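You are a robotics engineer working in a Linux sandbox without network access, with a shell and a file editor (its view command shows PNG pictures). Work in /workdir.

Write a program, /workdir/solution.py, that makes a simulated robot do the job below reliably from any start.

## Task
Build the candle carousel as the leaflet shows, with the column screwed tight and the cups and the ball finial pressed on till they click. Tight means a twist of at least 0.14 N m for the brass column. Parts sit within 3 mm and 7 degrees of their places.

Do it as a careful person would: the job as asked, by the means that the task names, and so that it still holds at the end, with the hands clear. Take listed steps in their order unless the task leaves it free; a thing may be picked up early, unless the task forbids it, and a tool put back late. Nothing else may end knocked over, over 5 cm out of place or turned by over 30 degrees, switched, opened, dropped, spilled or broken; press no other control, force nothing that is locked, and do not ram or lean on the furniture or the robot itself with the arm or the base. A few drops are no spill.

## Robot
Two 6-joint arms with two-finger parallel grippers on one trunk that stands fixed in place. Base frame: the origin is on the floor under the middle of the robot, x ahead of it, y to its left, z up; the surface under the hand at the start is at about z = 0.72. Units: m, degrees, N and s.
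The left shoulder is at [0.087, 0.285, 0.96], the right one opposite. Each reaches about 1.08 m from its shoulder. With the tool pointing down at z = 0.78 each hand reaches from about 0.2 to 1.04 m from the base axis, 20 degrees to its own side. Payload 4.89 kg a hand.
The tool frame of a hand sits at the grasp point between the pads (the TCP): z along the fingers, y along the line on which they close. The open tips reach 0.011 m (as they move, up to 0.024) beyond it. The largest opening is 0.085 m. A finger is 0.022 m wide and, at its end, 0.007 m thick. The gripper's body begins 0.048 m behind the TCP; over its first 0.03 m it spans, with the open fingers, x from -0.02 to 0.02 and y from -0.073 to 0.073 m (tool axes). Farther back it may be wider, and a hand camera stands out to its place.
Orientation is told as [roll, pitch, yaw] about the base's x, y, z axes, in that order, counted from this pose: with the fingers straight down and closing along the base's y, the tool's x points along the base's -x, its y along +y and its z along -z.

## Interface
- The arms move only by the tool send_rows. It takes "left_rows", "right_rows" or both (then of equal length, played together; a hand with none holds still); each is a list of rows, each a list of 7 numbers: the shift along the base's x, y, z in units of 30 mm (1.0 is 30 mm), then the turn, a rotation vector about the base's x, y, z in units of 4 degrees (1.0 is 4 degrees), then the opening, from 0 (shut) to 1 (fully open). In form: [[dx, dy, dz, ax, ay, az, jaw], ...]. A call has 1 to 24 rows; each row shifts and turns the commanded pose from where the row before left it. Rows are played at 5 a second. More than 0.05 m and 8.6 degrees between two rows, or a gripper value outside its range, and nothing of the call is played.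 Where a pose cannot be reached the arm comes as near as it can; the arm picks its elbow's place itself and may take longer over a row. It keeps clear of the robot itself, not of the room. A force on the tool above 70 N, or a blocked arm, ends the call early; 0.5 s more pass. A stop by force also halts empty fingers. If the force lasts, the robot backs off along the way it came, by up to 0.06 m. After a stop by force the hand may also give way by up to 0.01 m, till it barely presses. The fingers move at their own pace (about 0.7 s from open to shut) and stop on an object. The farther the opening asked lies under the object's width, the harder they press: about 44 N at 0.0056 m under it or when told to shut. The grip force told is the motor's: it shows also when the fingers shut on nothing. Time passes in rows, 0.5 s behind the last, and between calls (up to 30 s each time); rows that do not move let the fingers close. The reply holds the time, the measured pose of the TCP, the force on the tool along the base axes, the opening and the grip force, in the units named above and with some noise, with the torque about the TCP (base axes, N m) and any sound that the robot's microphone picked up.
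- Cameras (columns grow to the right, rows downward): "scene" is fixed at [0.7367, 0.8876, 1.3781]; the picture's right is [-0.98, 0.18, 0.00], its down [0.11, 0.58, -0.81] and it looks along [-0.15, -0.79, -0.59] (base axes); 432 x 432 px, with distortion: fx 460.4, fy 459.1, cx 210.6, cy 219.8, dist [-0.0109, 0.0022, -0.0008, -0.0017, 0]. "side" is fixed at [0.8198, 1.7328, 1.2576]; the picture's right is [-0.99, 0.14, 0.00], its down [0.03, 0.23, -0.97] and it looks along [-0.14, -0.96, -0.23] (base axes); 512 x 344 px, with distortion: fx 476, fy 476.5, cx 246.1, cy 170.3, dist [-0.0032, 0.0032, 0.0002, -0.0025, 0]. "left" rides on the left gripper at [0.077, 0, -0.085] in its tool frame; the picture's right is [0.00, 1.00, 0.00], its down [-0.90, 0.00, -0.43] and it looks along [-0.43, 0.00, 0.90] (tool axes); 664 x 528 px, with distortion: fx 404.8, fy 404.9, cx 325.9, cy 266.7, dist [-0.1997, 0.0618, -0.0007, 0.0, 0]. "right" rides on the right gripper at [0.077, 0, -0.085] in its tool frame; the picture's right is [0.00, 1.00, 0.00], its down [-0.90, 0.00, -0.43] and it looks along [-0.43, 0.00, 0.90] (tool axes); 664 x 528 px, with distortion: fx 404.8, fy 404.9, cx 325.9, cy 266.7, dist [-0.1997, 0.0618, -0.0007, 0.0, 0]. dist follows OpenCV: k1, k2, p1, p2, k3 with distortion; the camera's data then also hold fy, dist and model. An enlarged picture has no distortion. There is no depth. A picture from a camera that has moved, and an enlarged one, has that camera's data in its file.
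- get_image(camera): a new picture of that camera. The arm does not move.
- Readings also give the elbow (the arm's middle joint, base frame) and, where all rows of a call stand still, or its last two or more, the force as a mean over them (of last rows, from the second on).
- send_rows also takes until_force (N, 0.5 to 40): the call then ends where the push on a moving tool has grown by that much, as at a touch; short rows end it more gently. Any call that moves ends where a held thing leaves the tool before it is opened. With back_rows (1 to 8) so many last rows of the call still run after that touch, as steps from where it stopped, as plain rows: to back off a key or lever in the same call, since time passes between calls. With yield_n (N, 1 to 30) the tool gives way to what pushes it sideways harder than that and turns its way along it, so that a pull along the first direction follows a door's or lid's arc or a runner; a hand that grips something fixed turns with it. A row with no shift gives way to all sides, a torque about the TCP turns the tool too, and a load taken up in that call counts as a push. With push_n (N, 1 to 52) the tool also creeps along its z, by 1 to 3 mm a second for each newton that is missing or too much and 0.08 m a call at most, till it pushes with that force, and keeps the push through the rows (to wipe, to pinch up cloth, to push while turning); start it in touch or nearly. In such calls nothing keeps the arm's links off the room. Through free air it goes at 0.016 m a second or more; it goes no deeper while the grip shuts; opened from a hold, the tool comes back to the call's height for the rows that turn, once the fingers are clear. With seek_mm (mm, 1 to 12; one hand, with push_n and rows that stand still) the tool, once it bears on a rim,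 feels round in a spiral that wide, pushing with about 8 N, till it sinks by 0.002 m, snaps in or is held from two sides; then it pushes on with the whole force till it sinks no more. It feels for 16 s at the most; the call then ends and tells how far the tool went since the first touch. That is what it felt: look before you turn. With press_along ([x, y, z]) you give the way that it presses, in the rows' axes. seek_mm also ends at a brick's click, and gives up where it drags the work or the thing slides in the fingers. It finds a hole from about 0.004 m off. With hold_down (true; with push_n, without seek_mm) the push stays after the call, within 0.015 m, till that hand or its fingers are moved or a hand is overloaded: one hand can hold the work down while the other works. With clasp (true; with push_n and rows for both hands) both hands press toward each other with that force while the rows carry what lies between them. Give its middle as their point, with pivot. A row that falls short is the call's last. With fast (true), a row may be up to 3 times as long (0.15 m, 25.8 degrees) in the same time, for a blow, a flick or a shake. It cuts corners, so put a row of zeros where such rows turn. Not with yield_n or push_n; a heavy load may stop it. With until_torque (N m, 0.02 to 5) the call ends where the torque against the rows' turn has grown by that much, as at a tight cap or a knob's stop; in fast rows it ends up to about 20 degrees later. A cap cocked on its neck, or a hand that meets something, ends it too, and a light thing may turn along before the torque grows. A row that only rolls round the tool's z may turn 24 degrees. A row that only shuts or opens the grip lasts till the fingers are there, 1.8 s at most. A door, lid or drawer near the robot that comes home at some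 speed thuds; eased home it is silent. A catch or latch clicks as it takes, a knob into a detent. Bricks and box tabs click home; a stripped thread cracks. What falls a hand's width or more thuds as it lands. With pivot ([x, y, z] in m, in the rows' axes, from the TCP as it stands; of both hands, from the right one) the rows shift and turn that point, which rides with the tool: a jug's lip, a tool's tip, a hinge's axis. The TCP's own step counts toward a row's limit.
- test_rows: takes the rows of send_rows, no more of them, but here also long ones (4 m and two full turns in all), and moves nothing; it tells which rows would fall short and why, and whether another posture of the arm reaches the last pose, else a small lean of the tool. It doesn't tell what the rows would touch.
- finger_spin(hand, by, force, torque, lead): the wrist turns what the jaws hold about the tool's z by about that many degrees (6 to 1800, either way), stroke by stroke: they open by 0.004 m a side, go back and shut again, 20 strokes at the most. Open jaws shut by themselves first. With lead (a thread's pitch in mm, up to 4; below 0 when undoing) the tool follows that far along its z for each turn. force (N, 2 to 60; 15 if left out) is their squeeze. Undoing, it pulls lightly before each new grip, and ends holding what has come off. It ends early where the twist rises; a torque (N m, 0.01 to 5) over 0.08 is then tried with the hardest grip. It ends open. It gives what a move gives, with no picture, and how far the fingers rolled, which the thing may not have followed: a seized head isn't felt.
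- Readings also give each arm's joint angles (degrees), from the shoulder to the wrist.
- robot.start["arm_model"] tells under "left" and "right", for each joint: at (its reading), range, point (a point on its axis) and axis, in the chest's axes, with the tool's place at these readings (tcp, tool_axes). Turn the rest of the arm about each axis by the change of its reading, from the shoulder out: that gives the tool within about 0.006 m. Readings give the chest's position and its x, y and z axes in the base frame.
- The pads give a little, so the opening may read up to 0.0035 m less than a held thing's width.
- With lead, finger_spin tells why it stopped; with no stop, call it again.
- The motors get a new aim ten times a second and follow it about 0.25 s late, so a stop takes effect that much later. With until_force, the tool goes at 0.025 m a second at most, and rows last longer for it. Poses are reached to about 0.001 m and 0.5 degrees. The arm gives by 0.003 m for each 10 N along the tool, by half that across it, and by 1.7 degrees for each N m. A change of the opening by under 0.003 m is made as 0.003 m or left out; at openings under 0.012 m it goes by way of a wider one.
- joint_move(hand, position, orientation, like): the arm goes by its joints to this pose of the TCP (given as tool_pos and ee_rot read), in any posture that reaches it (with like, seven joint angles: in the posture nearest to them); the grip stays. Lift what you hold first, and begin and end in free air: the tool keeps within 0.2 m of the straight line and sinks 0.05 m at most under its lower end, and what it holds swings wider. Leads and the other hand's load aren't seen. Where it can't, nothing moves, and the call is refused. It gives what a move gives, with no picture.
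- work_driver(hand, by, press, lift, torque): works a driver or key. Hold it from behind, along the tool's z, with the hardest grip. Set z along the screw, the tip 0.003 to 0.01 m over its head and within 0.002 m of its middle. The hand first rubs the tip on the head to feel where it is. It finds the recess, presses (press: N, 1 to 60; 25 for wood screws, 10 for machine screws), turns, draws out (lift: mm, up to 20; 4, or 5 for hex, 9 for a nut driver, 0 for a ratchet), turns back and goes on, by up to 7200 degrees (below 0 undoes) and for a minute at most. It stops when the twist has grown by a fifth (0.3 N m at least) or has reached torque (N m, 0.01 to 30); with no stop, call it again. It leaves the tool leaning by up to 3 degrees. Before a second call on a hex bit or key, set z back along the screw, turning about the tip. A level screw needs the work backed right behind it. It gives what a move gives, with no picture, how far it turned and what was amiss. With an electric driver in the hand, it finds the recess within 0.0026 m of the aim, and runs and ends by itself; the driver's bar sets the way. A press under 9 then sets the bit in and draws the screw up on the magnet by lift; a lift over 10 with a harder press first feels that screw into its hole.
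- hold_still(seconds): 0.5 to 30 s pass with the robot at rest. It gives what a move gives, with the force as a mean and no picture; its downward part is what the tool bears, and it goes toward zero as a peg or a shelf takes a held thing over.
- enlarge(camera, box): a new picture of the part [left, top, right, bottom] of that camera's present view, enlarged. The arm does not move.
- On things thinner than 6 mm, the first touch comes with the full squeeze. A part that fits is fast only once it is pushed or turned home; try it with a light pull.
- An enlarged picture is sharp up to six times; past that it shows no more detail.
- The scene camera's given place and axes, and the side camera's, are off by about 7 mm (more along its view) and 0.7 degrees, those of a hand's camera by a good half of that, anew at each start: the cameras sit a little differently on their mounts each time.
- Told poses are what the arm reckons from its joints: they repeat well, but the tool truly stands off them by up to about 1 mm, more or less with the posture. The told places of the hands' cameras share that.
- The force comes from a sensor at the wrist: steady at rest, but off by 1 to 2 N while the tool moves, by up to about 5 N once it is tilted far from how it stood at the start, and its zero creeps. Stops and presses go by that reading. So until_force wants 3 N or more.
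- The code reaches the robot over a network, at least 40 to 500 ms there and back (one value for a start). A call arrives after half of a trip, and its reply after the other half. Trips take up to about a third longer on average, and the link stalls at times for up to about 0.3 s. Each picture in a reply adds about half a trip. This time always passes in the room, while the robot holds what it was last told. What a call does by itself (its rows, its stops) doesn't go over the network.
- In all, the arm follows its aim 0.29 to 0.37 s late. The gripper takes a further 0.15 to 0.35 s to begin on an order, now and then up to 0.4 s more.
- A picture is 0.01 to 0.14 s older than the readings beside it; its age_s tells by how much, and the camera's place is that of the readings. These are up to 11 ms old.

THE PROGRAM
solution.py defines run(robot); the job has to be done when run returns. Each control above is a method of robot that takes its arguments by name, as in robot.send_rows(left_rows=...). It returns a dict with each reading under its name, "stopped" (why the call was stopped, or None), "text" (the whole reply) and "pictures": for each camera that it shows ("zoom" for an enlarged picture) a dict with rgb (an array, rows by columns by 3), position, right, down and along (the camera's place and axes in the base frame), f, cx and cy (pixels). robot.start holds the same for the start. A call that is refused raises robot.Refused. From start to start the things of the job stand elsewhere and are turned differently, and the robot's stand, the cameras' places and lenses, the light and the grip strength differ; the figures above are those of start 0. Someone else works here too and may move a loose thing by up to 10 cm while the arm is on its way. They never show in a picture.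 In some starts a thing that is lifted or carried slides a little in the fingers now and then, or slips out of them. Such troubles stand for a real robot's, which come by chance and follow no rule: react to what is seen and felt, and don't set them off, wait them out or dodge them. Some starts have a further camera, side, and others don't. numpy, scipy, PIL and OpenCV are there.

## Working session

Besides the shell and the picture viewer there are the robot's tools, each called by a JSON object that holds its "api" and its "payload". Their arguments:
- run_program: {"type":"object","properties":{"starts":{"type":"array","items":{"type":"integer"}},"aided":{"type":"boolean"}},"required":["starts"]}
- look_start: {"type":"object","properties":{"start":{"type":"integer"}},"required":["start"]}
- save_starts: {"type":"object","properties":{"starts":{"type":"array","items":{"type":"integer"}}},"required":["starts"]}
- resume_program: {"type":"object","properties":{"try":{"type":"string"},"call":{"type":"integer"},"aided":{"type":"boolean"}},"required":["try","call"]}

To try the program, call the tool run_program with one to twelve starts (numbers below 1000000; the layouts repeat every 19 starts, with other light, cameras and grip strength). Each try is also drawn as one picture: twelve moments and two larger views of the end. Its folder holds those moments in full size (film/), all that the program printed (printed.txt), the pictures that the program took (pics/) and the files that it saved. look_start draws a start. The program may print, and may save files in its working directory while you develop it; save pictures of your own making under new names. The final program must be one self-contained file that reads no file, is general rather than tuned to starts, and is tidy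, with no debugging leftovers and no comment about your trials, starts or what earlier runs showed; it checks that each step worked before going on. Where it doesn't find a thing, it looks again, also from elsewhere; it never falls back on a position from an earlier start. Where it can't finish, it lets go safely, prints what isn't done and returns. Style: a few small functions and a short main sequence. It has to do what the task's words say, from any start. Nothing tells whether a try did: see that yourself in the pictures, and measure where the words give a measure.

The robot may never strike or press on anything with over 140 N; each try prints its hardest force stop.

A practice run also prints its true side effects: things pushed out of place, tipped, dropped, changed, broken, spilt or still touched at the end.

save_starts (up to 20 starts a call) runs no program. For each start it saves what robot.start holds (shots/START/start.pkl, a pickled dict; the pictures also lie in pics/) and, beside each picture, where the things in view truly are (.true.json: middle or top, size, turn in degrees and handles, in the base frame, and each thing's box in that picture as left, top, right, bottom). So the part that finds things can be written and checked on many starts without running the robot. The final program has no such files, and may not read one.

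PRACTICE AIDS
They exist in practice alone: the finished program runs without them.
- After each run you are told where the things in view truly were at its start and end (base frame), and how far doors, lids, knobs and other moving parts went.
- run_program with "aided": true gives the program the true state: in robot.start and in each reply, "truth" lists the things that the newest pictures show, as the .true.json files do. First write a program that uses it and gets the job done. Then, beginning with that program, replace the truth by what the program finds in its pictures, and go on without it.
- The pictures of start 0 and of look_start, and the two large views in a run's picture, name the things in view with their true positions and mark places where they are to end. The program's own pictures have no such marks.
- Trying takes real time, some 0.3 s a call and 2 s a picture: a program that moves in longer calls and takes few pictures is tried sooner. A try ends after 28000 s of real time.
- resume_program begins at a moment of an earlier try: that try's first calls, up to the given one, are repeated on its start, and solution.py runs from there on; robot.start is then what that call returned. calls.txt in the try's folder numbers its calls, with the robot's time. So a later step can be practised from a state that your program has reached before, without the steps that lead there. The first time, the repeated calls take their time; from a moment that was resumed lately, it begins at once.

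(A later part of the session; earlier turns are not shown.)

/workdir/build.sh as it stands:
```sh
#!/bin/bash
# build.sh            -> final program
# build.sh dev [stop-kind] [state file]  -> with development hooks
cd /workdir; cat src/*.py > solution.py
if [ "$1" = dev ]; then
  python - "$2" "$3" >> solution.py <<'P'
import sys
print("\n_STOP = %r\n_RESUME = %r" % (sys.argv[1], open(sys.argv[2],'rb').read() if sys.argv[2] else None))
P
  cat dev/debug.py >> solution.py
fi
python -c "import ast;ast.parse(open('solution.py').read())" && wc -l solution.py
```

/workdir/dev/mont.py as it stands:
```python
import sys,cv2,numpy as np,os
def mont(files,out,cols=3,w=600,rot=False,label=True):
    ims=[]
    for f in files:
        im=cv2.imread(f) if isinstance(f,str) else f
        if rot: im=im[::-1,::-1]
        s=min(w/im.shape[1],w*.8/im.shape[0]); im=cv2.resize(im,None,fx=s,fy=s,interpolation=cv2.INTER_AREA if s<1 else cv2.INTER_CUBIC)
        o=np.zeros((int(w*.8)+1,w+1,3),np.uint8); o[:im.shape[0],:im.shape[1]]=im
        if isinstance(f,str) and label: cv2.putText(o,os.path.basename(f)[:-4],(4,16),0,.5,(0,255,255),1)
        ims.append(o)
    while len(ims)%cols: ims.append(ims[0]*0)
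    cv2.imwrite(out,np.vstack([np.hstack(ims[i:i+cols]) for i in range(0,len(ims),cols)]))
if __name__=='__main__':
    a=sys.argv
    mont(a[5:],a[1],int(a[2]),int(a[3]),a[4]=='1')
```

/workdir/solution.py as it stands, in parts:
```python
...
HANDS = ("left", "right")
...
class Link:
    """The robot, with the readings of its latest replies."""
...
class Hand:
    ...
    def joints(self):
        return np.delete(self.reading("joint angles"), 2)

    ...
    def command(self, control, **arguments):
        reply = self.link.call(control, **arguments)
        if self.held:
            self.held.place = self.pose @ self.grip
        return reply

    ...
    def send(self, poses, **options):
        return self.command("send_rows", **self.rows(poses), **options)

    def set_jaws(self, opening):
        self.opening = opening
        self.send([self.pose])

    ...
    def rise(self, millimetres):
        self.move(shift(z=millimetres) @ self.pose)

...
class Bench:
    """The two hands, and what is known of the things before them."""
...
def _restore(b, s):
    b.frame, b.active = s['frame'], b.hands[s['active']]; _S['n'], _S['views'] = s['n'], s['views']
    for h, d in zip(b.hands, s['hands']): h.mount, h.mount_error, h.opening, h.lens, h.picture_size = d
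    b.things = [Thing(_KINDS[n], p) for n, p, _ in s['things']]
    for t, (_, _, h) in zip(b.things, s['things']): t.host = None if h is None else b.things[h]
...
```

View /workdir/v/a.jpg

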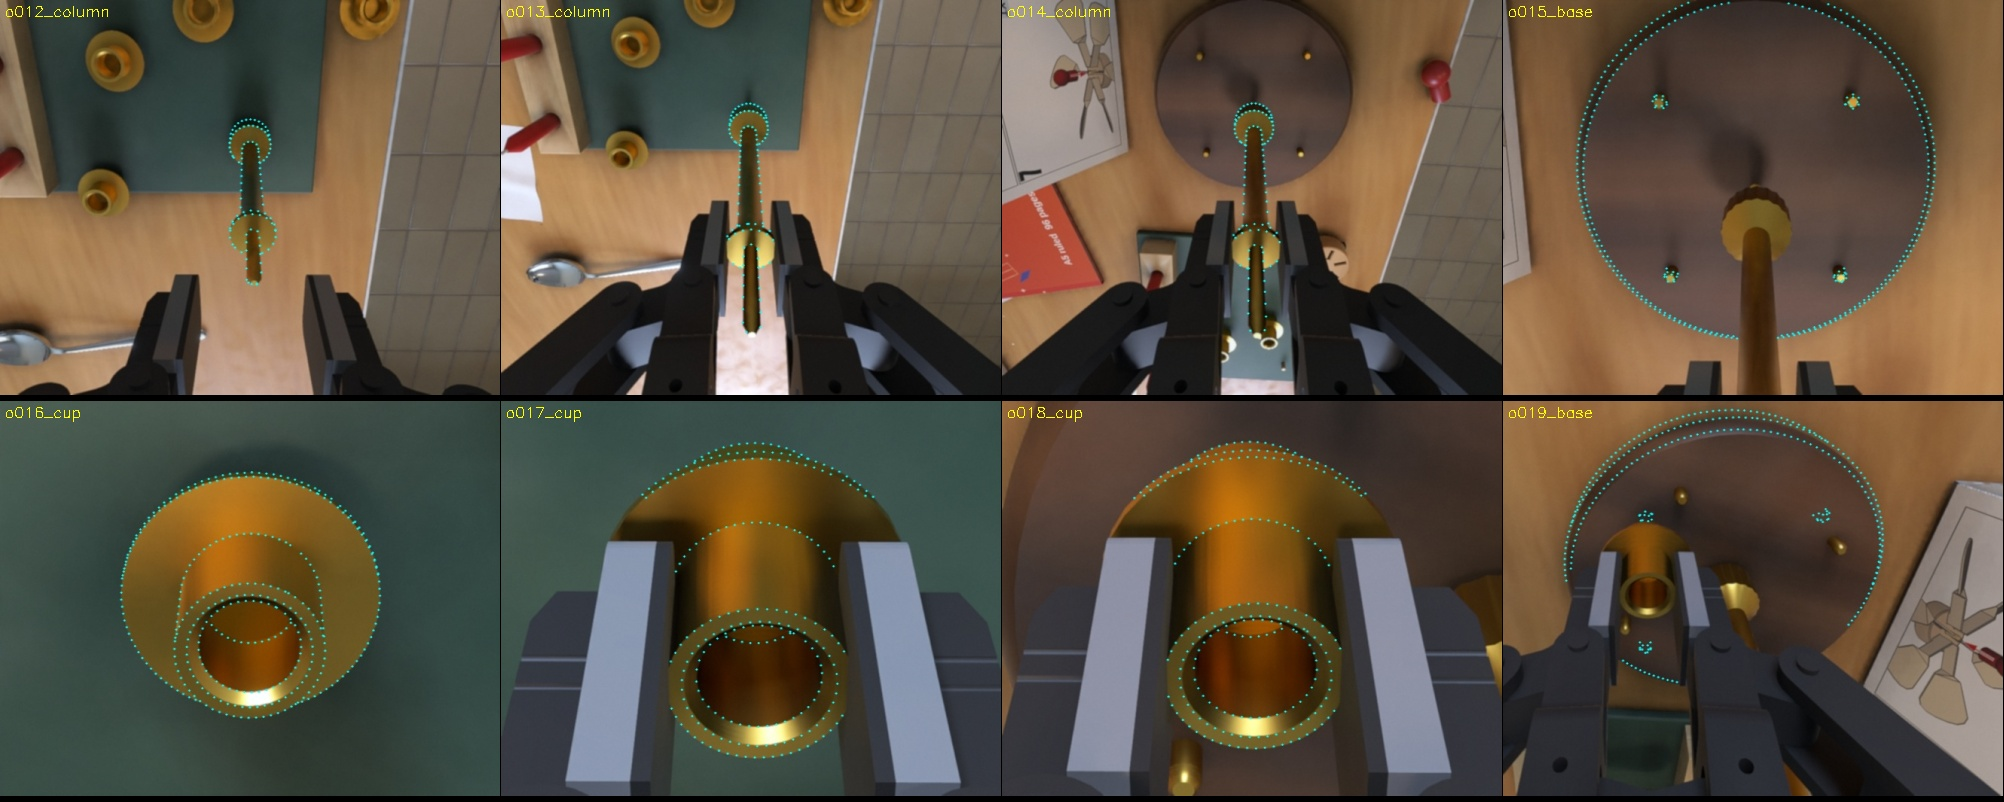

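```bash
cd /workdir && cat > dev/exp1.py <<'E'

def run(robot):
    pic = dict(rgb=np.zeros((528, 664, 3), 'u1'), f=1., cx=0., cy=0., position=np.zeros(3), right=X, down=Y, along=Z)
    robot.start['pictures'] = {h: pic for h in HANDS}
    b = Bench(robot); _restore(b, _pk.loads(_RESUME)); h = b.hands[0]; h.opening = 0
    Link.call = _call
    def show(r): print(r['time'], r['left_tool_pos'], r['left_ee_rot'], 'F', r['left_force'], 'T', r['left_ft_torque'], r['left_width'], r['stopped'], {k: v for k, v in r.items() if not k.startswith(('left', 'right', 'chest', 'time', 'text', 'stopped', 'pictures'))})
    show(h.send([h.pose] * 3, push_n=8))
    def roll(deg, n, **k): 
        r = h.command('send_rows', left_rows=[[0, 0, 0, 0, 0, -deg / n / 4, h.opening / 85]] * n, **k); show(r); return r
    for stroke in range(5):
        h.set_jaws(27); r = roll(-90 if stroke == 0 else -300, 13); h.set_jaws(0)
        if stroke == 0: print(r['text'])
        if stroke < 3: r = roll(300, 15, push_n=8, until_torque=0.08)
        else:
            for k in range(15):
                r = roll(20, 2, push_n=20)
                if abs(r['left_ft_torque'][2]) > .15: break
        if r['stopped'] or abs(r['left_ft_torque'][2]) > .15: break
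    print(r['text'])
    for k in range(3): r = roll(3, 1, push_n=20)
    show(h.command('hold_still', seconds=1))
E
./build.sh dev "" runs/007_start1/state0025.pkl && cat dev/exp1.py >> solution.py
```

```text
1268 solution.py
```

{"api": "resume_program", "payload": {"try": "007_start1", "call": 37}}

```text
start 1: the program ran to its end; ended at 182 s after 53 calls; force stops 0; side effects: spin column is still touched; picture: runs/008_start1/film.png
truly, at the start (base frame, m): carousel base middle [0.71, 0.053, 0.737], turned 139.0 degrees; chime candle middle [1.017, 0.24, 0.771], turned -135.0 degrees; chime candle middle [0.977, 0.201, 0.771], turned -135.0 degrees; chime candle middle [0.938, 0.161, 0.771], turned -135.0 degrees; chime candle middle [0.898, 0.122, 0.771], turned -135.0 degrees; fan hub middle [0.764, 0.226, 0.737], turned 33.0 degrees; fan vane middle [0.552, -0.019, 0.752], turned -45.0 degrees; fan vane middle [0.508, -0.063, 0.752], turned -45.0 degrees; fan vane middle [0.465, -0.107, 0.752], turned -45.0 degrees; fan vane middle [0.631, -0.098, 0.752], turned -45.0 degrees; fan vane middle [0.588, -0.142, 0.752], turned -45.0 degrees; fan vane middle [0.469, -0.21, 0.727], turned 119.0 degrees; brass column middle [0.907, 0.342, 0.812], turned -135.0 degrees; candle cup middle [1.001, 0.296, 0.743], turned -173.0 degrees; candle cup middle [0.928, 0.25, 0.743], turned -135.0 degrees; candle cup middle [0.871, 0.267, 0.743], turned -40.0 degrees
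truly, at the end (base frame, m): carousel base middle [0.71, 0.052, 0.737], turned 139.0 degrees; chime candle middle [1.017, 0.24, 0.771], turned -135.0 degrees; chime candle middle [0.977, 0.201, 0.771], turned -135.0 degrees; chime candle middle [0.938, 0.161, 0.771], turned -135.0 degrees; chime candle middle [0.898, 0.122, 0.771], turned -135.0 degrees; fan hub middle [0.764, 0.226, 0.737], turned 33.0 degrees; fan vane middle [0.552, -0.019, 0.752], turned -45.0 degrees; fan vane middle [0.508, -0.063, 0.752], turned -45.0 degrees; fan vane middle [0.465, -0.107, 0.752], turned -45.0 degrees; fan vane middle [0.631, -0.098, 0.752], turned -45.0 degrees; fan vane middle [0.588, -0.142, 0.752], turned -45.0 degrees; fan vane middle [0.469, -0.21, 0.727], turned 119.0 degrees; brass column middle [0.71, 0.052, 0.825], turned 96.0 degrees; candle cup middle [1.001, 0.296, 0.743], turned -173.0 degrees; candle cup middle [0.928, 0.25, 0.743], turned -135.0 degrees; candle cup middle [0.871, 0.267, 0.743], turned -40.0 degrees
[-0.23, -0.08, 0.03] 0.0185 None {}
164.6 [0.7098, 0.0516, 0.8607] [-0.5, 0.2, 59.6] F [-4.6, -0.1, 20.9] T [-0.23, 0.16, 0.03] 0.0185 None {}
165.7 [0.7097, 0.0516, 0.8607] [-0.5, 0.2, 39.7] F [-4.7, -0.1, 17.9] T [-0.23, 0.14, 0.03] 0.0185 None {}
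166.8 [0.7094, 0.0518, 0.8606] [-0.5, 0.1, 19.6] F [-2.3, -0.2, 18.5] T [-0.22, 0.57, 0.03] 0.0185 None {}
167.9 [0.7094, 0.052, 0.8606] [-0.6, 0.1, -0.4] F [-3.4, -0.1, 20.9] T [0.08, 0.47, 0.03] 0.0185 None {}
169.1 [0.7095, 0.052, 0.8605] [-0.5, 0.1, -20.2] F [-4.0, 2.5, 20.1] T [0.0, 0.43, 0.03] 0.0185 None {}
170.2 [0.7096, 0.0524, 0.8605] [-0.5, 0.0, -40.2] F [-3.9, 2.0, 20.5] T [0.11, 0.42, 0.03] 0.0185 None {}
171.3 [0.7097, 0.0525, 0.8604] [-0.5, 0.0, -60.3] F [-3.2, 1.6, 18.9] T [0.12, 0.4, 0.02] 0.0185 None {}
172.4 [0.71, 0.0525, 0.8604] [-0.5, 0.0, -80.4] F [-4.4, 1.2, 20.5] T [0.12, 0.11, 0.04] 0.0185 None {}
173.6 [0.7101, 0.0526, 0.8603] [-0.5, -0.1, -100.3] F [-4.3, 1.4, 18.2] T [0.29, -0.04, 0.02] 0.0185 None {}
174.7 [0.7101, 0.0527, 0.8603] [-0.4, -0.1, -120.3] F [-1.9, 1.0, 19.7] T [0.27, 0.05, 0.04] 0.0185 None {}
175.8 [0.7101, 0.0526, 0.8602] [-0.4, -0.1, -140.3] F [-1.8, 1.0, 19.2] T [0.22, 0.03, 0.02] 0.0185 None {}
177.0 [0.7102, 0.0524, 0.8602] [-0.4, 0.0, -160.2] F [-1.8, 0.9, 20.9] T [0.05, 0.23, 0.02] 0.0185 None {}
time: 177.0
left_tool_pos: [0.7102, 0.0524, 0.8602]
left_ee_rot: [-0.4, 0.0, -160.2]
left_force: [-1.8, 0.9, 20.9]
left_ft_torque: [0.05, 0.23, 0.02]
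left_width: 0.0185
left_gripper_force: 37.5
left_joint angles: [19.2, 42.1, 0.0, 74.0, 115.8, 90.3, -140.9]
left_elbow: [0.327, 0.3189, 1.2751]
right_tool_pos: [0.4764, -0.4669, 1.0654]
right_ee_rot: [-0.2, -0.1, 0.2]
right_force: [0.3, 0.3, 0.0]
right_ft_torque: [-0.07, 0.05, 0.04]
right_width: 0.0851
right_gripper_force: 0.1
right_joint angles: [-24.9, -12.0, 0.0, 112.1, 100.2, 90.2, -25.1]
right_elbow: [-0.017, -0.3761, 1.376]
left joints allow a turn about the tool's z of: [30.0, -310.0]
chest position: [-0.0004, -0.0, 0.9598]
chest axes: [[1.0, 0.0, 0.0005], [0.0, 1.0, 0.0], [-0.0005, 0.0, 1.0]]
178.0 [0.7102, 0.0525, 0.8602] [-0.4, 0.0, -163.2] F [-1.8, 0.1, 20.1] T [0.27, 0.14, 0.03] 0.0185 None {}
178.9 [0.7104, 0.0523, 0.8602] [-0.5, -0.1, -166.3] F [-2.0, 1.1, 19.1] T [0.0, -0.01, 0.02] 0.0185 None {}
179.8 [0.7102, 0.0523, 0.8601] [-0.5, 0.0, -169.2] F [-2.0, 0.6, 19.5] T [0.08, 0.14, 0.02] 0.0185 None {}
181.5 [0.7103, 0.0523, 0.8601] [-0.5, 0.0, -169.2] F [-2.4, 0.2, 19.7] T [0.15, 0.12, 0.02] 0.0185 None {}
```

```bash
cd /workdir && ls runs | tail -3 && head -c 3500 runs/008_start1/printed.txt | grep -v '^right\|^chest\|^left_' | cut -c1-300; sed -n 37,60p runs/008_start1/calls.txt | tr '\n' ';'
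```

```text
006_start0
007_start1
008_start1
94.4 [0.7102, 0.0524, 0.8845] [-0.4, -0.5, 49.1] F [-1.1, 0.1, 6.0] T [0.1, 0.03, 0.03] 0.0175 None {}
99.9 [0.7094, 0.0523, 0.8806] [-0.4, -0.6, 139.3] F [-0.5, -0.3, 0.0] T [0.04, -0.06, 0.0] 0.0277 None {}
time: 99.9
left joints allow a turn about the tool's z of: [330.0, -10.0]
107.0 [0.7095, 0.052, 0.8797] [-0.3, -0.4, -160.6] F [-2.3, 2.1, 8.2] T [0.02, -0.03, 0.02] 0.0175 None {}
112.2 [0.7096, 0.0522, 0.8755] [-0.2, -0.5, 139.5] F [-0.5, 0.7, 0.5] T [-0.1, -0.07, 0.0] 0.0277 None {}
119.5 [0.7097, 0.0522, 0.8747] [-0.3, -0.6, -160.5] F [-2.3, 2.1, 8.9] T [-0.04, -0.04, 0.03] 0.0172 None {}
124.7 [0.7092, 0.0528, 0.8713] [-0.3, -0.4, 139.7] F [-0.6, -0.5, 0.1] T [0.06, -0.08, -0.02] 0.0271 None {}
129.7 [0.7095, 0.0521, 0.8706] [-0.2, -0.3, -160.8] F [-2.1, 1.8, 9.1] T [0.01, 0.04, 0.02] 0.0172 None {}
134.8 [0.7093, 0.0524, 0.8664] [-0.4, -0.5, 139.7] F [-0.2, 0.2, 0.7] T [-0.04, -0.02, 0.0] 0.0271 None {}
137.2 [0.7098, 0.0524, 0.8654] [-0.5, -0.1, 119.6] F [-6.1, 4.3, 18.1] T [-0.17, -0.09, 0.03] 0.0195 None {}
138.5 [0.7099, 0.0524, 0.8649] [-0.8, -0.2, 99.5] F [-2.6, 2.2, 19.7] T [-0.02, -0.09, 0.03] 0.0195 None {}
139.6 [0.7102, 0.0523, 0.8645] [-0.6, -0.3, 79.5] F [-1.9, 3.6, 19.2] T [-0.2, -0.02, 0.03] 0.0195 None {}
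140.8 [0.7102, 0.0522, 0.8641] [-0.7, -0.3, 59.3] F [-1.0, 1.9, 17.6] T [-0.02, -0.07, 0.04] 0.0195 None {}
142.0 [0.7102, 0.052, 0.8638] [-0.6, -0.5, 39.5] F [-1.5, 1.7, 17.7] T [-0.03, -0.06, 0.04] 0.0191 None {}
143.1 [0.7102, 0.052, 0.8637] [-0.6, -0.5, 19.5] F [-1.6, 2.3, 20.7] T [0.0, -0.08, 0.03] 0.0191 None {}
144.2 [0.7102, 0.0519, 0.8634] [-0.4, -0.7, -0.6] F [-1.3, 2.5, 18.4] T [-0.04, -0.11, 0.03] 0.0191 None {}
145.4 [0.7102, 0.0518, 0.8634] [-0.4, -0.7, -20.4] F [-2.1, 2.8, 20.2] T [-0.07, -0.11, 0.05] 0.0191 None {}
146.6 [0.7101, 0.0518, 0.8632] [-0.1, -0.9, -40.5] F [-1.4, 3.0, 17.1] T [-0.15, -0.12, 0.03] 0.0191 None {}
147.7 [0.7101, 0.0518, 0.8631] [-0.2, -0.8, -60.8] F [-2.3, 3.2, 20.5] T [-0.12, -0.11, 0.03] 0.0191 None {}
148.8 [0.7101, 0.0519, 0.8629] [0.0, -0.6, -80.7] F [-3.1, 0.2, 20.3] T [0.02, -0.13, 0.04] 0.0191 None {}
150.1 [0.71, 0.0519, 0.8628] [0.0, -0.4, -100.6] F [-3.3, 2.3, 17.7] T [0.05, -0.21, 0.03] 0.0191 None {}
151.2 [0.7099, 0.0518, 0.8627] [0.0, -0.4, -120.3] F [-2.7, 2.4, 19.6] T [0.09, -0.03, 0.04] 0.0191 None {}
152.3 [0.7098, 0.052, 0.8621] [0.0, -0.2, -140.4] F [-6.2, 4.3, 20.7] T [-0.03, -0.18, 0.03] 0.0191 None {}
153.5 [0.7098, 0.052, 0.862] [0.0, -0.2, -160.3] F [-6.3, 3.7, 20.2] T [0.04, -0.15, 0.04] 0.0191 None {}
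158.5 [0.7105, 0.0521, 0.861] [-0.7, 0.1, 139.6] F [-2.0, 1.5, 18.3] T [-0.15, -0.1, -0.02] 0.0277 None {}
161.2 [0.7103, 0.0518, 0.8608] [-0.5, 0.2, 119.6] F [-3.1, 0.6, 20.1] T [-0.46, -0.1, 0.04] 0.0185 None {}
162.3 [0.7102, 0.0518, 0.8607] [-0.5, 0.2, 99.8] F [-2.5, -0.8, 19.3] T 
37 93.1 s send_rows;38 94.4 s send_rows;39 96.5 s send_rows;40 99.9 s send_rows;41 101.6 s send_rows;42 107.0 s send_rows;43 108.9 s send_rows;44 112.2 s send_rows;45 113.8 s send_rows;46 119.5 s send_rows;47 121.3 s send_rows;48 124.7 s send_rows;49 126.0 s send_rows;50 129.7 s send_rows;51 131.5 s send_rows;52 134.8 s send_rows;53 136.1 s send_rows;54 137.2 s send_rows;55 138.5 s send_rows;56 139.6 s send_rows;57 140.8 s send_rows;58 142.0 s send_rows;59 143.1 s send_rows;60 144.2 s send_rows;
```

```bash
cd /workdir
python - <<'E'
s=open('/workdir/dev/exp1.py').read()
i=s.index("    show(h.send(")
s=s[:i]+'''    def roll(deg, n, **k): 
        r = h.command('send_rows', left_rows=[[0, 0, 0, 0, 0, -deg / n / 4, h.opening / 85]] * n, **k); show(r); return r
    r = h.command('finger_spin', hand='left', by=1800, force=30, lead=1); show(r)
    print([l for l in r['text'].split('\\n') if not l.startswith(('left_', 'right_', 'chest'))])
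    h.opening = 27
    roll(-60 if h.joints[5] < 0 else 1, 4)
    h.set_jaws(0); show(h.command('hold_still', seconds=.5)); show(h.send([h.pose] * 4, push_n=15))
    for k in range(25):
        r = roll(3, 1, push_n=15)
        if abs(r['left_ft_torque'][2]) > .24: break
    show(h.command('hold_still', seconds=1))
    h.rise(4); show(h.command('hold_still', seconds=1))
'''
open('/workdir/dev/exp1.py','w').write(s)
E
./build.sh dev "" runs/007_start1/state0025.pkl && cat dev/exp1.py >> solution.py
```

```text
1268 solution.py
```

{"api": "resume_program", "payload": {"try": "007_start1", "call": 37}}

```text
start 1: the program ran to its end; ended at 192 s after 33 calls; force stops 0; side effects: spin column is still touched; picture: runs/009_start1/film.png
truly, at the start (base frame, m): carousel base middle [0.71, 0.053, 0.737], turned 139.0 degrees; chime candle middle [1.017, 0.24, 0.771], turned -135.0 degrees; chime candle middle [0.977, 0.201, 0.771], turned -135.0 degrees; chime candle middle [0.938, 0.161, 0.771], turned -135.0 degrees; chime candle middle [0.898, 0.122, 0.771], turned -135.0 degrees; fan hub middle [0.764, 0.226, 0.737], turned 33.0 degrees; fan vane middle [0.552, -0.019, 0.752], turned -45.0 degrees; fan vane middle [0.508, -0.063, 0.752], turned -45.0 degrees; fan vane middle [0.465, -0.107, 0.752], turned -45.0 degrees; fan vane middle [0.631, -0.098, 0.752], turned -45.0 degrees; fan vane middle [0.588, -0.142, 0.752], turned -45.0 degrees; fan vane middle [0.469, -0.21, 0.727], turned 119.0 degrees; brass column middle [0.907, 0.342, 0.812], turned -135.0 degrees; candle cup middle [1.001, 0.296, 0.743], turned -173.0 degrees; candle cup middle [0.928, 0.25, 0.743], turned -135.0 degrees; candle cup middle [0.871, 0.267,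 0.743], turned -40.0 degrees
truly, at the end (base frame, m): carousel base middle [0.711, 0.052, 0.737], turned 124.0 degrees; chime candle middle [1.017, 0.24, 0.771], turned -135.0 degrees; chime candle middle [0.977, 0.201, 0.771], turned -135.0 degrees; chime candle middle [0.938, 0.161, 0.771], turned -135.0 degrees; chime candle middle [0.898, 0.122, 0.771], turned -135.0 degrees; fan hub middle [0.764, 0.226, 0.737], turned 33.0 degrees; fan vane middle [0.552, -0.019, 0.752], turned -45.0 degrees; fan vane middle [0.508, -0.063, 0.752], turned -45.0 degrees; fan vane middle [0.465, -0.107, 0.752], turned -45.0 degrees; fan vane middle [0.631, -0.098, 0.752], turned -45.0 degrees; fan vane middle [0.588, -0.142, 0.752], turned -45.0 degrees; fan vane middle [0.469, -0.21, 0.727], turned 119.0 degrees; brass column middle [0.711, 0.052, 0.825], turned 115.0 degrees; candle cup middle [1.001, 0.296, 0.743], turned -173.0 degrees; candle cup middle [0.928, 0.25, 0.743], turned -135.0 degrees; candle cup middle [0.871, 0.267, 0.743], turned -40.0 degrees
9] T [-0.06, -0.02, 0.02] 0.0175 None {}
168.7 [0.7104, 0.0518, 0.8814] [1.1, 0.2, -125.8] F [-4.2, 2.5, 16.7] T [-0.03, 0.07, 0.03] 0.0175 None {}
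169.7 [0.7104, 0.0518, 0.8813] [0.9, 0.3, -128.9] F [-3.1, 1.2, 13.6] T [0.06, 0.1, -0.02] 0.0175 None {}
170.6 [0.7104, 0.0517, 0.8813] [1.0, 0.4, -131.6] F [-3.9, 2.2, 15.3] T [-0.01, 0.07, 0.04] 0.0175 None {}
171.6 [0.7104, 0.0518, 0.8812] [1.0, 0.4, -134.7] F [-4.3, 1.5, 13.2] T [0.06, -0.05, 0.03] 0.0175 None {}
172.5 [0.7105, 0.0517, 0.8812] [0.9, 0.3, -138.0] F [-5.4, 1.9, 16.0] T [0.03, -0.19, 0.05] 0.0175 None {}
173.4 [0.7105, 0.0517, 0.8812] [1.0, 0.4, -140.6] F [-3.5, 2.0, 15.6] T [0.04, 0.13, 0.03] 0.0175 None {}
174.4 [0.7105, 0.0517, 0.8812] [0.9, 0.3, -143.8] F [-5.3, 2.3, 15.9] T [-0.03, -0.18, 0.03] 0.0175 None {}
175.4 [0.7105, 0.0517, 0.8811] [1.0, 0.4, -146.6] F [-3.9, 1.8, 13.3] T [0.04, 0.0, 0.03] 0.0175 None {}
176.3 [0.7106, 0.0517, 0.8811] [0.9, 0.3, -150.0] F [-4.1, 2.1, 15.3] T [-0.03, -0.03, 0.03] 0.0175 None {}
177.2 [0.7106, 0.0517, 0.8811] [1.0, 0.4, -152.8] F [-5.4, 2.6, 14.8] T [-0.09, -0.19, 0.03] 0.0175 None {}
178.3 [0.7106, 0.0517, 0.8811] [1.0, 0.5, -156.1] F [-5.2, 2.3, 15.8] T [-0.03, -0.17, -0.03] 0.0175 None {}
179.3 [0.7106, 0.0516, 0.8812] [1.0, 0.5, -158.7] F [-4.2, 1.7, 13.4] T [0.06, -0.03, 0.03] 0.0175 None {}
180.2 [0.7106, 0.0516, 0.8812] [0.9, 0.4, -161.9] F [-4.6, 2.7, 15.3] T [-0.11, -0.09, 0.03] 0.0175 None {}
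181.1 [0.7107, 0.0516, 0.8812] [1.0, 0.4, -164.8] F [-4.8, 2.1, 15.5] T [-0.05, -0.13, 0.04] 0.0175 None {}
182.1 [0.7106, 0.0516, 0.8812] [1.0, 0.6, -167.6] F [-4.0, 2.3, 13.1] T [-0.06, -0.03, 0.03] 0.0175 None {}
183.0 [0.7107, 0.0516, 0.8811] [1.0, 0.4, -170.8] F [-4.7, 2.3, 14.7] T [-0.09, -0.11, 0.03] 0.0175 None {}
183.9 [0.7107, 0.0516, 0.8811] [1.0, 0.5, -174.1] F [-4.6, 2.7, 15.5] T [-0.14, -0.14, 0.03] 0.0172 None {}
184.9 [0.7107, 0.0516, 0.8811] [1.0, 0.5, -177.0] F [-3.3, 1.4, 12.7] T [-0.01, -0.08, 0.04] 0.0172 None {}
185.9 [0.7107, 0.0515, 0.8811] [1.0, 0.7, -180.0] F [-4.4, 1.6, 15.1] T [0.0, -0.1, 0.04] 0.0172 None {}
186.8 [0.7106, 0.0515, 0.8811] [1.0, 0.6, 177.2] F [-1.3, 0.2, 12.6] T [0.1, -0.11, 0.04] 0.0172 None {}
187.8 [0.7107, 0.0515, 0.881] [1.0, 0.5, 174.3] F [-2.2, 1.3, 14.2] T [-0.05, -0.18, 0.03] 0.0172 None {}
189.4 [0.7107, 0.0515, 0.881] [1.0, 0.5, 174.3] F [-2.2, 1.5, 14.4] T [-0.09, -0.19, 0.03] 0.0172 None {}
192.4 [0.7105, 0.0516, 0.881] [1.0, 0.7, 174.3] F [-0.7, 0.7, 7.0] T [-0.07, -0.17, 0.0] 0.0172 None {}
```

```bash
cd /workdir && head -9 runs/009_start1/printed.txt | cut -c1-420; python dev/mont.py v/a.jpg 2 700 0 $(ls runs/009_start1/film/*.png | tail -2); ls runs/009_start1/film
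```

```text
158.3 [0.7103, 0.0519, 0.8816] [0.9, 0.3, -170.9] F [-0.5, 0.6, 0.5] T [-0.09, -0.07, 0.01] 0.0264 None {'fingers rolled': 1120.0, 'strokes': 7}
['time: 158.3', 'fingers rolled: 1120.0', 'strokes: 7']
159.8 [0.7102, 0.0519, 0.8816] [1.0, 0.2, -110.8] F [-0.9, -0.2, 0.6] T [0.02, -0.12, 0.0] 0.0264 None {}
162.5 [0.7102, 0.0519, 0.8816] [1.0, 0.2, -110.8] F [-0.9, -0.3, 0.6] T [0.03, -0.12, 0.02] 0.0175 None {}
164.0 [0.7103, 0.0518, 0.8816] [1.1, 0.2, -110.9] F [-4.2, 1.4, 16.0] T [0.06, 0.02, 0.0] 0.0175 None {}
164.9 [0.7103, 0.0518, 0.8815] [1.1, 0.2, -113.7] F [-3.5, 2.1, 15.3] T [-0.02, 0.11, 0.02] 0.0175 None {}
165.9 [0.7104, 0.0518, 0.8815] [0.9, 0.2, -116.7] F [-4.3, 2.4, 13.1] T [-0.08, -0.14, 0.02] 0.0175 None {}
166.8 [0.7104, 0.0518, 0.8814] [1.1, 0.2, -119.9] F [-4.3, 2.1, 15.9] T [-0.02, 0.04, 0.02] 0.0175 None {}
167.7 [0.7104, 0.0518, 0.8814] [1.0, 0.2, -122.7] F [-4.3, 2.5, 13.9] T [-0.06, -0.02, 0.02] 0.0175 None {}
00_91s.png
01_91s.png
02_158s.png
03_158s.png
04_167s.png
05_167s.png
06_176s.png
07_176s.png
08_186s.png
09_186s.png
10_192s.png
11_192s.png
```

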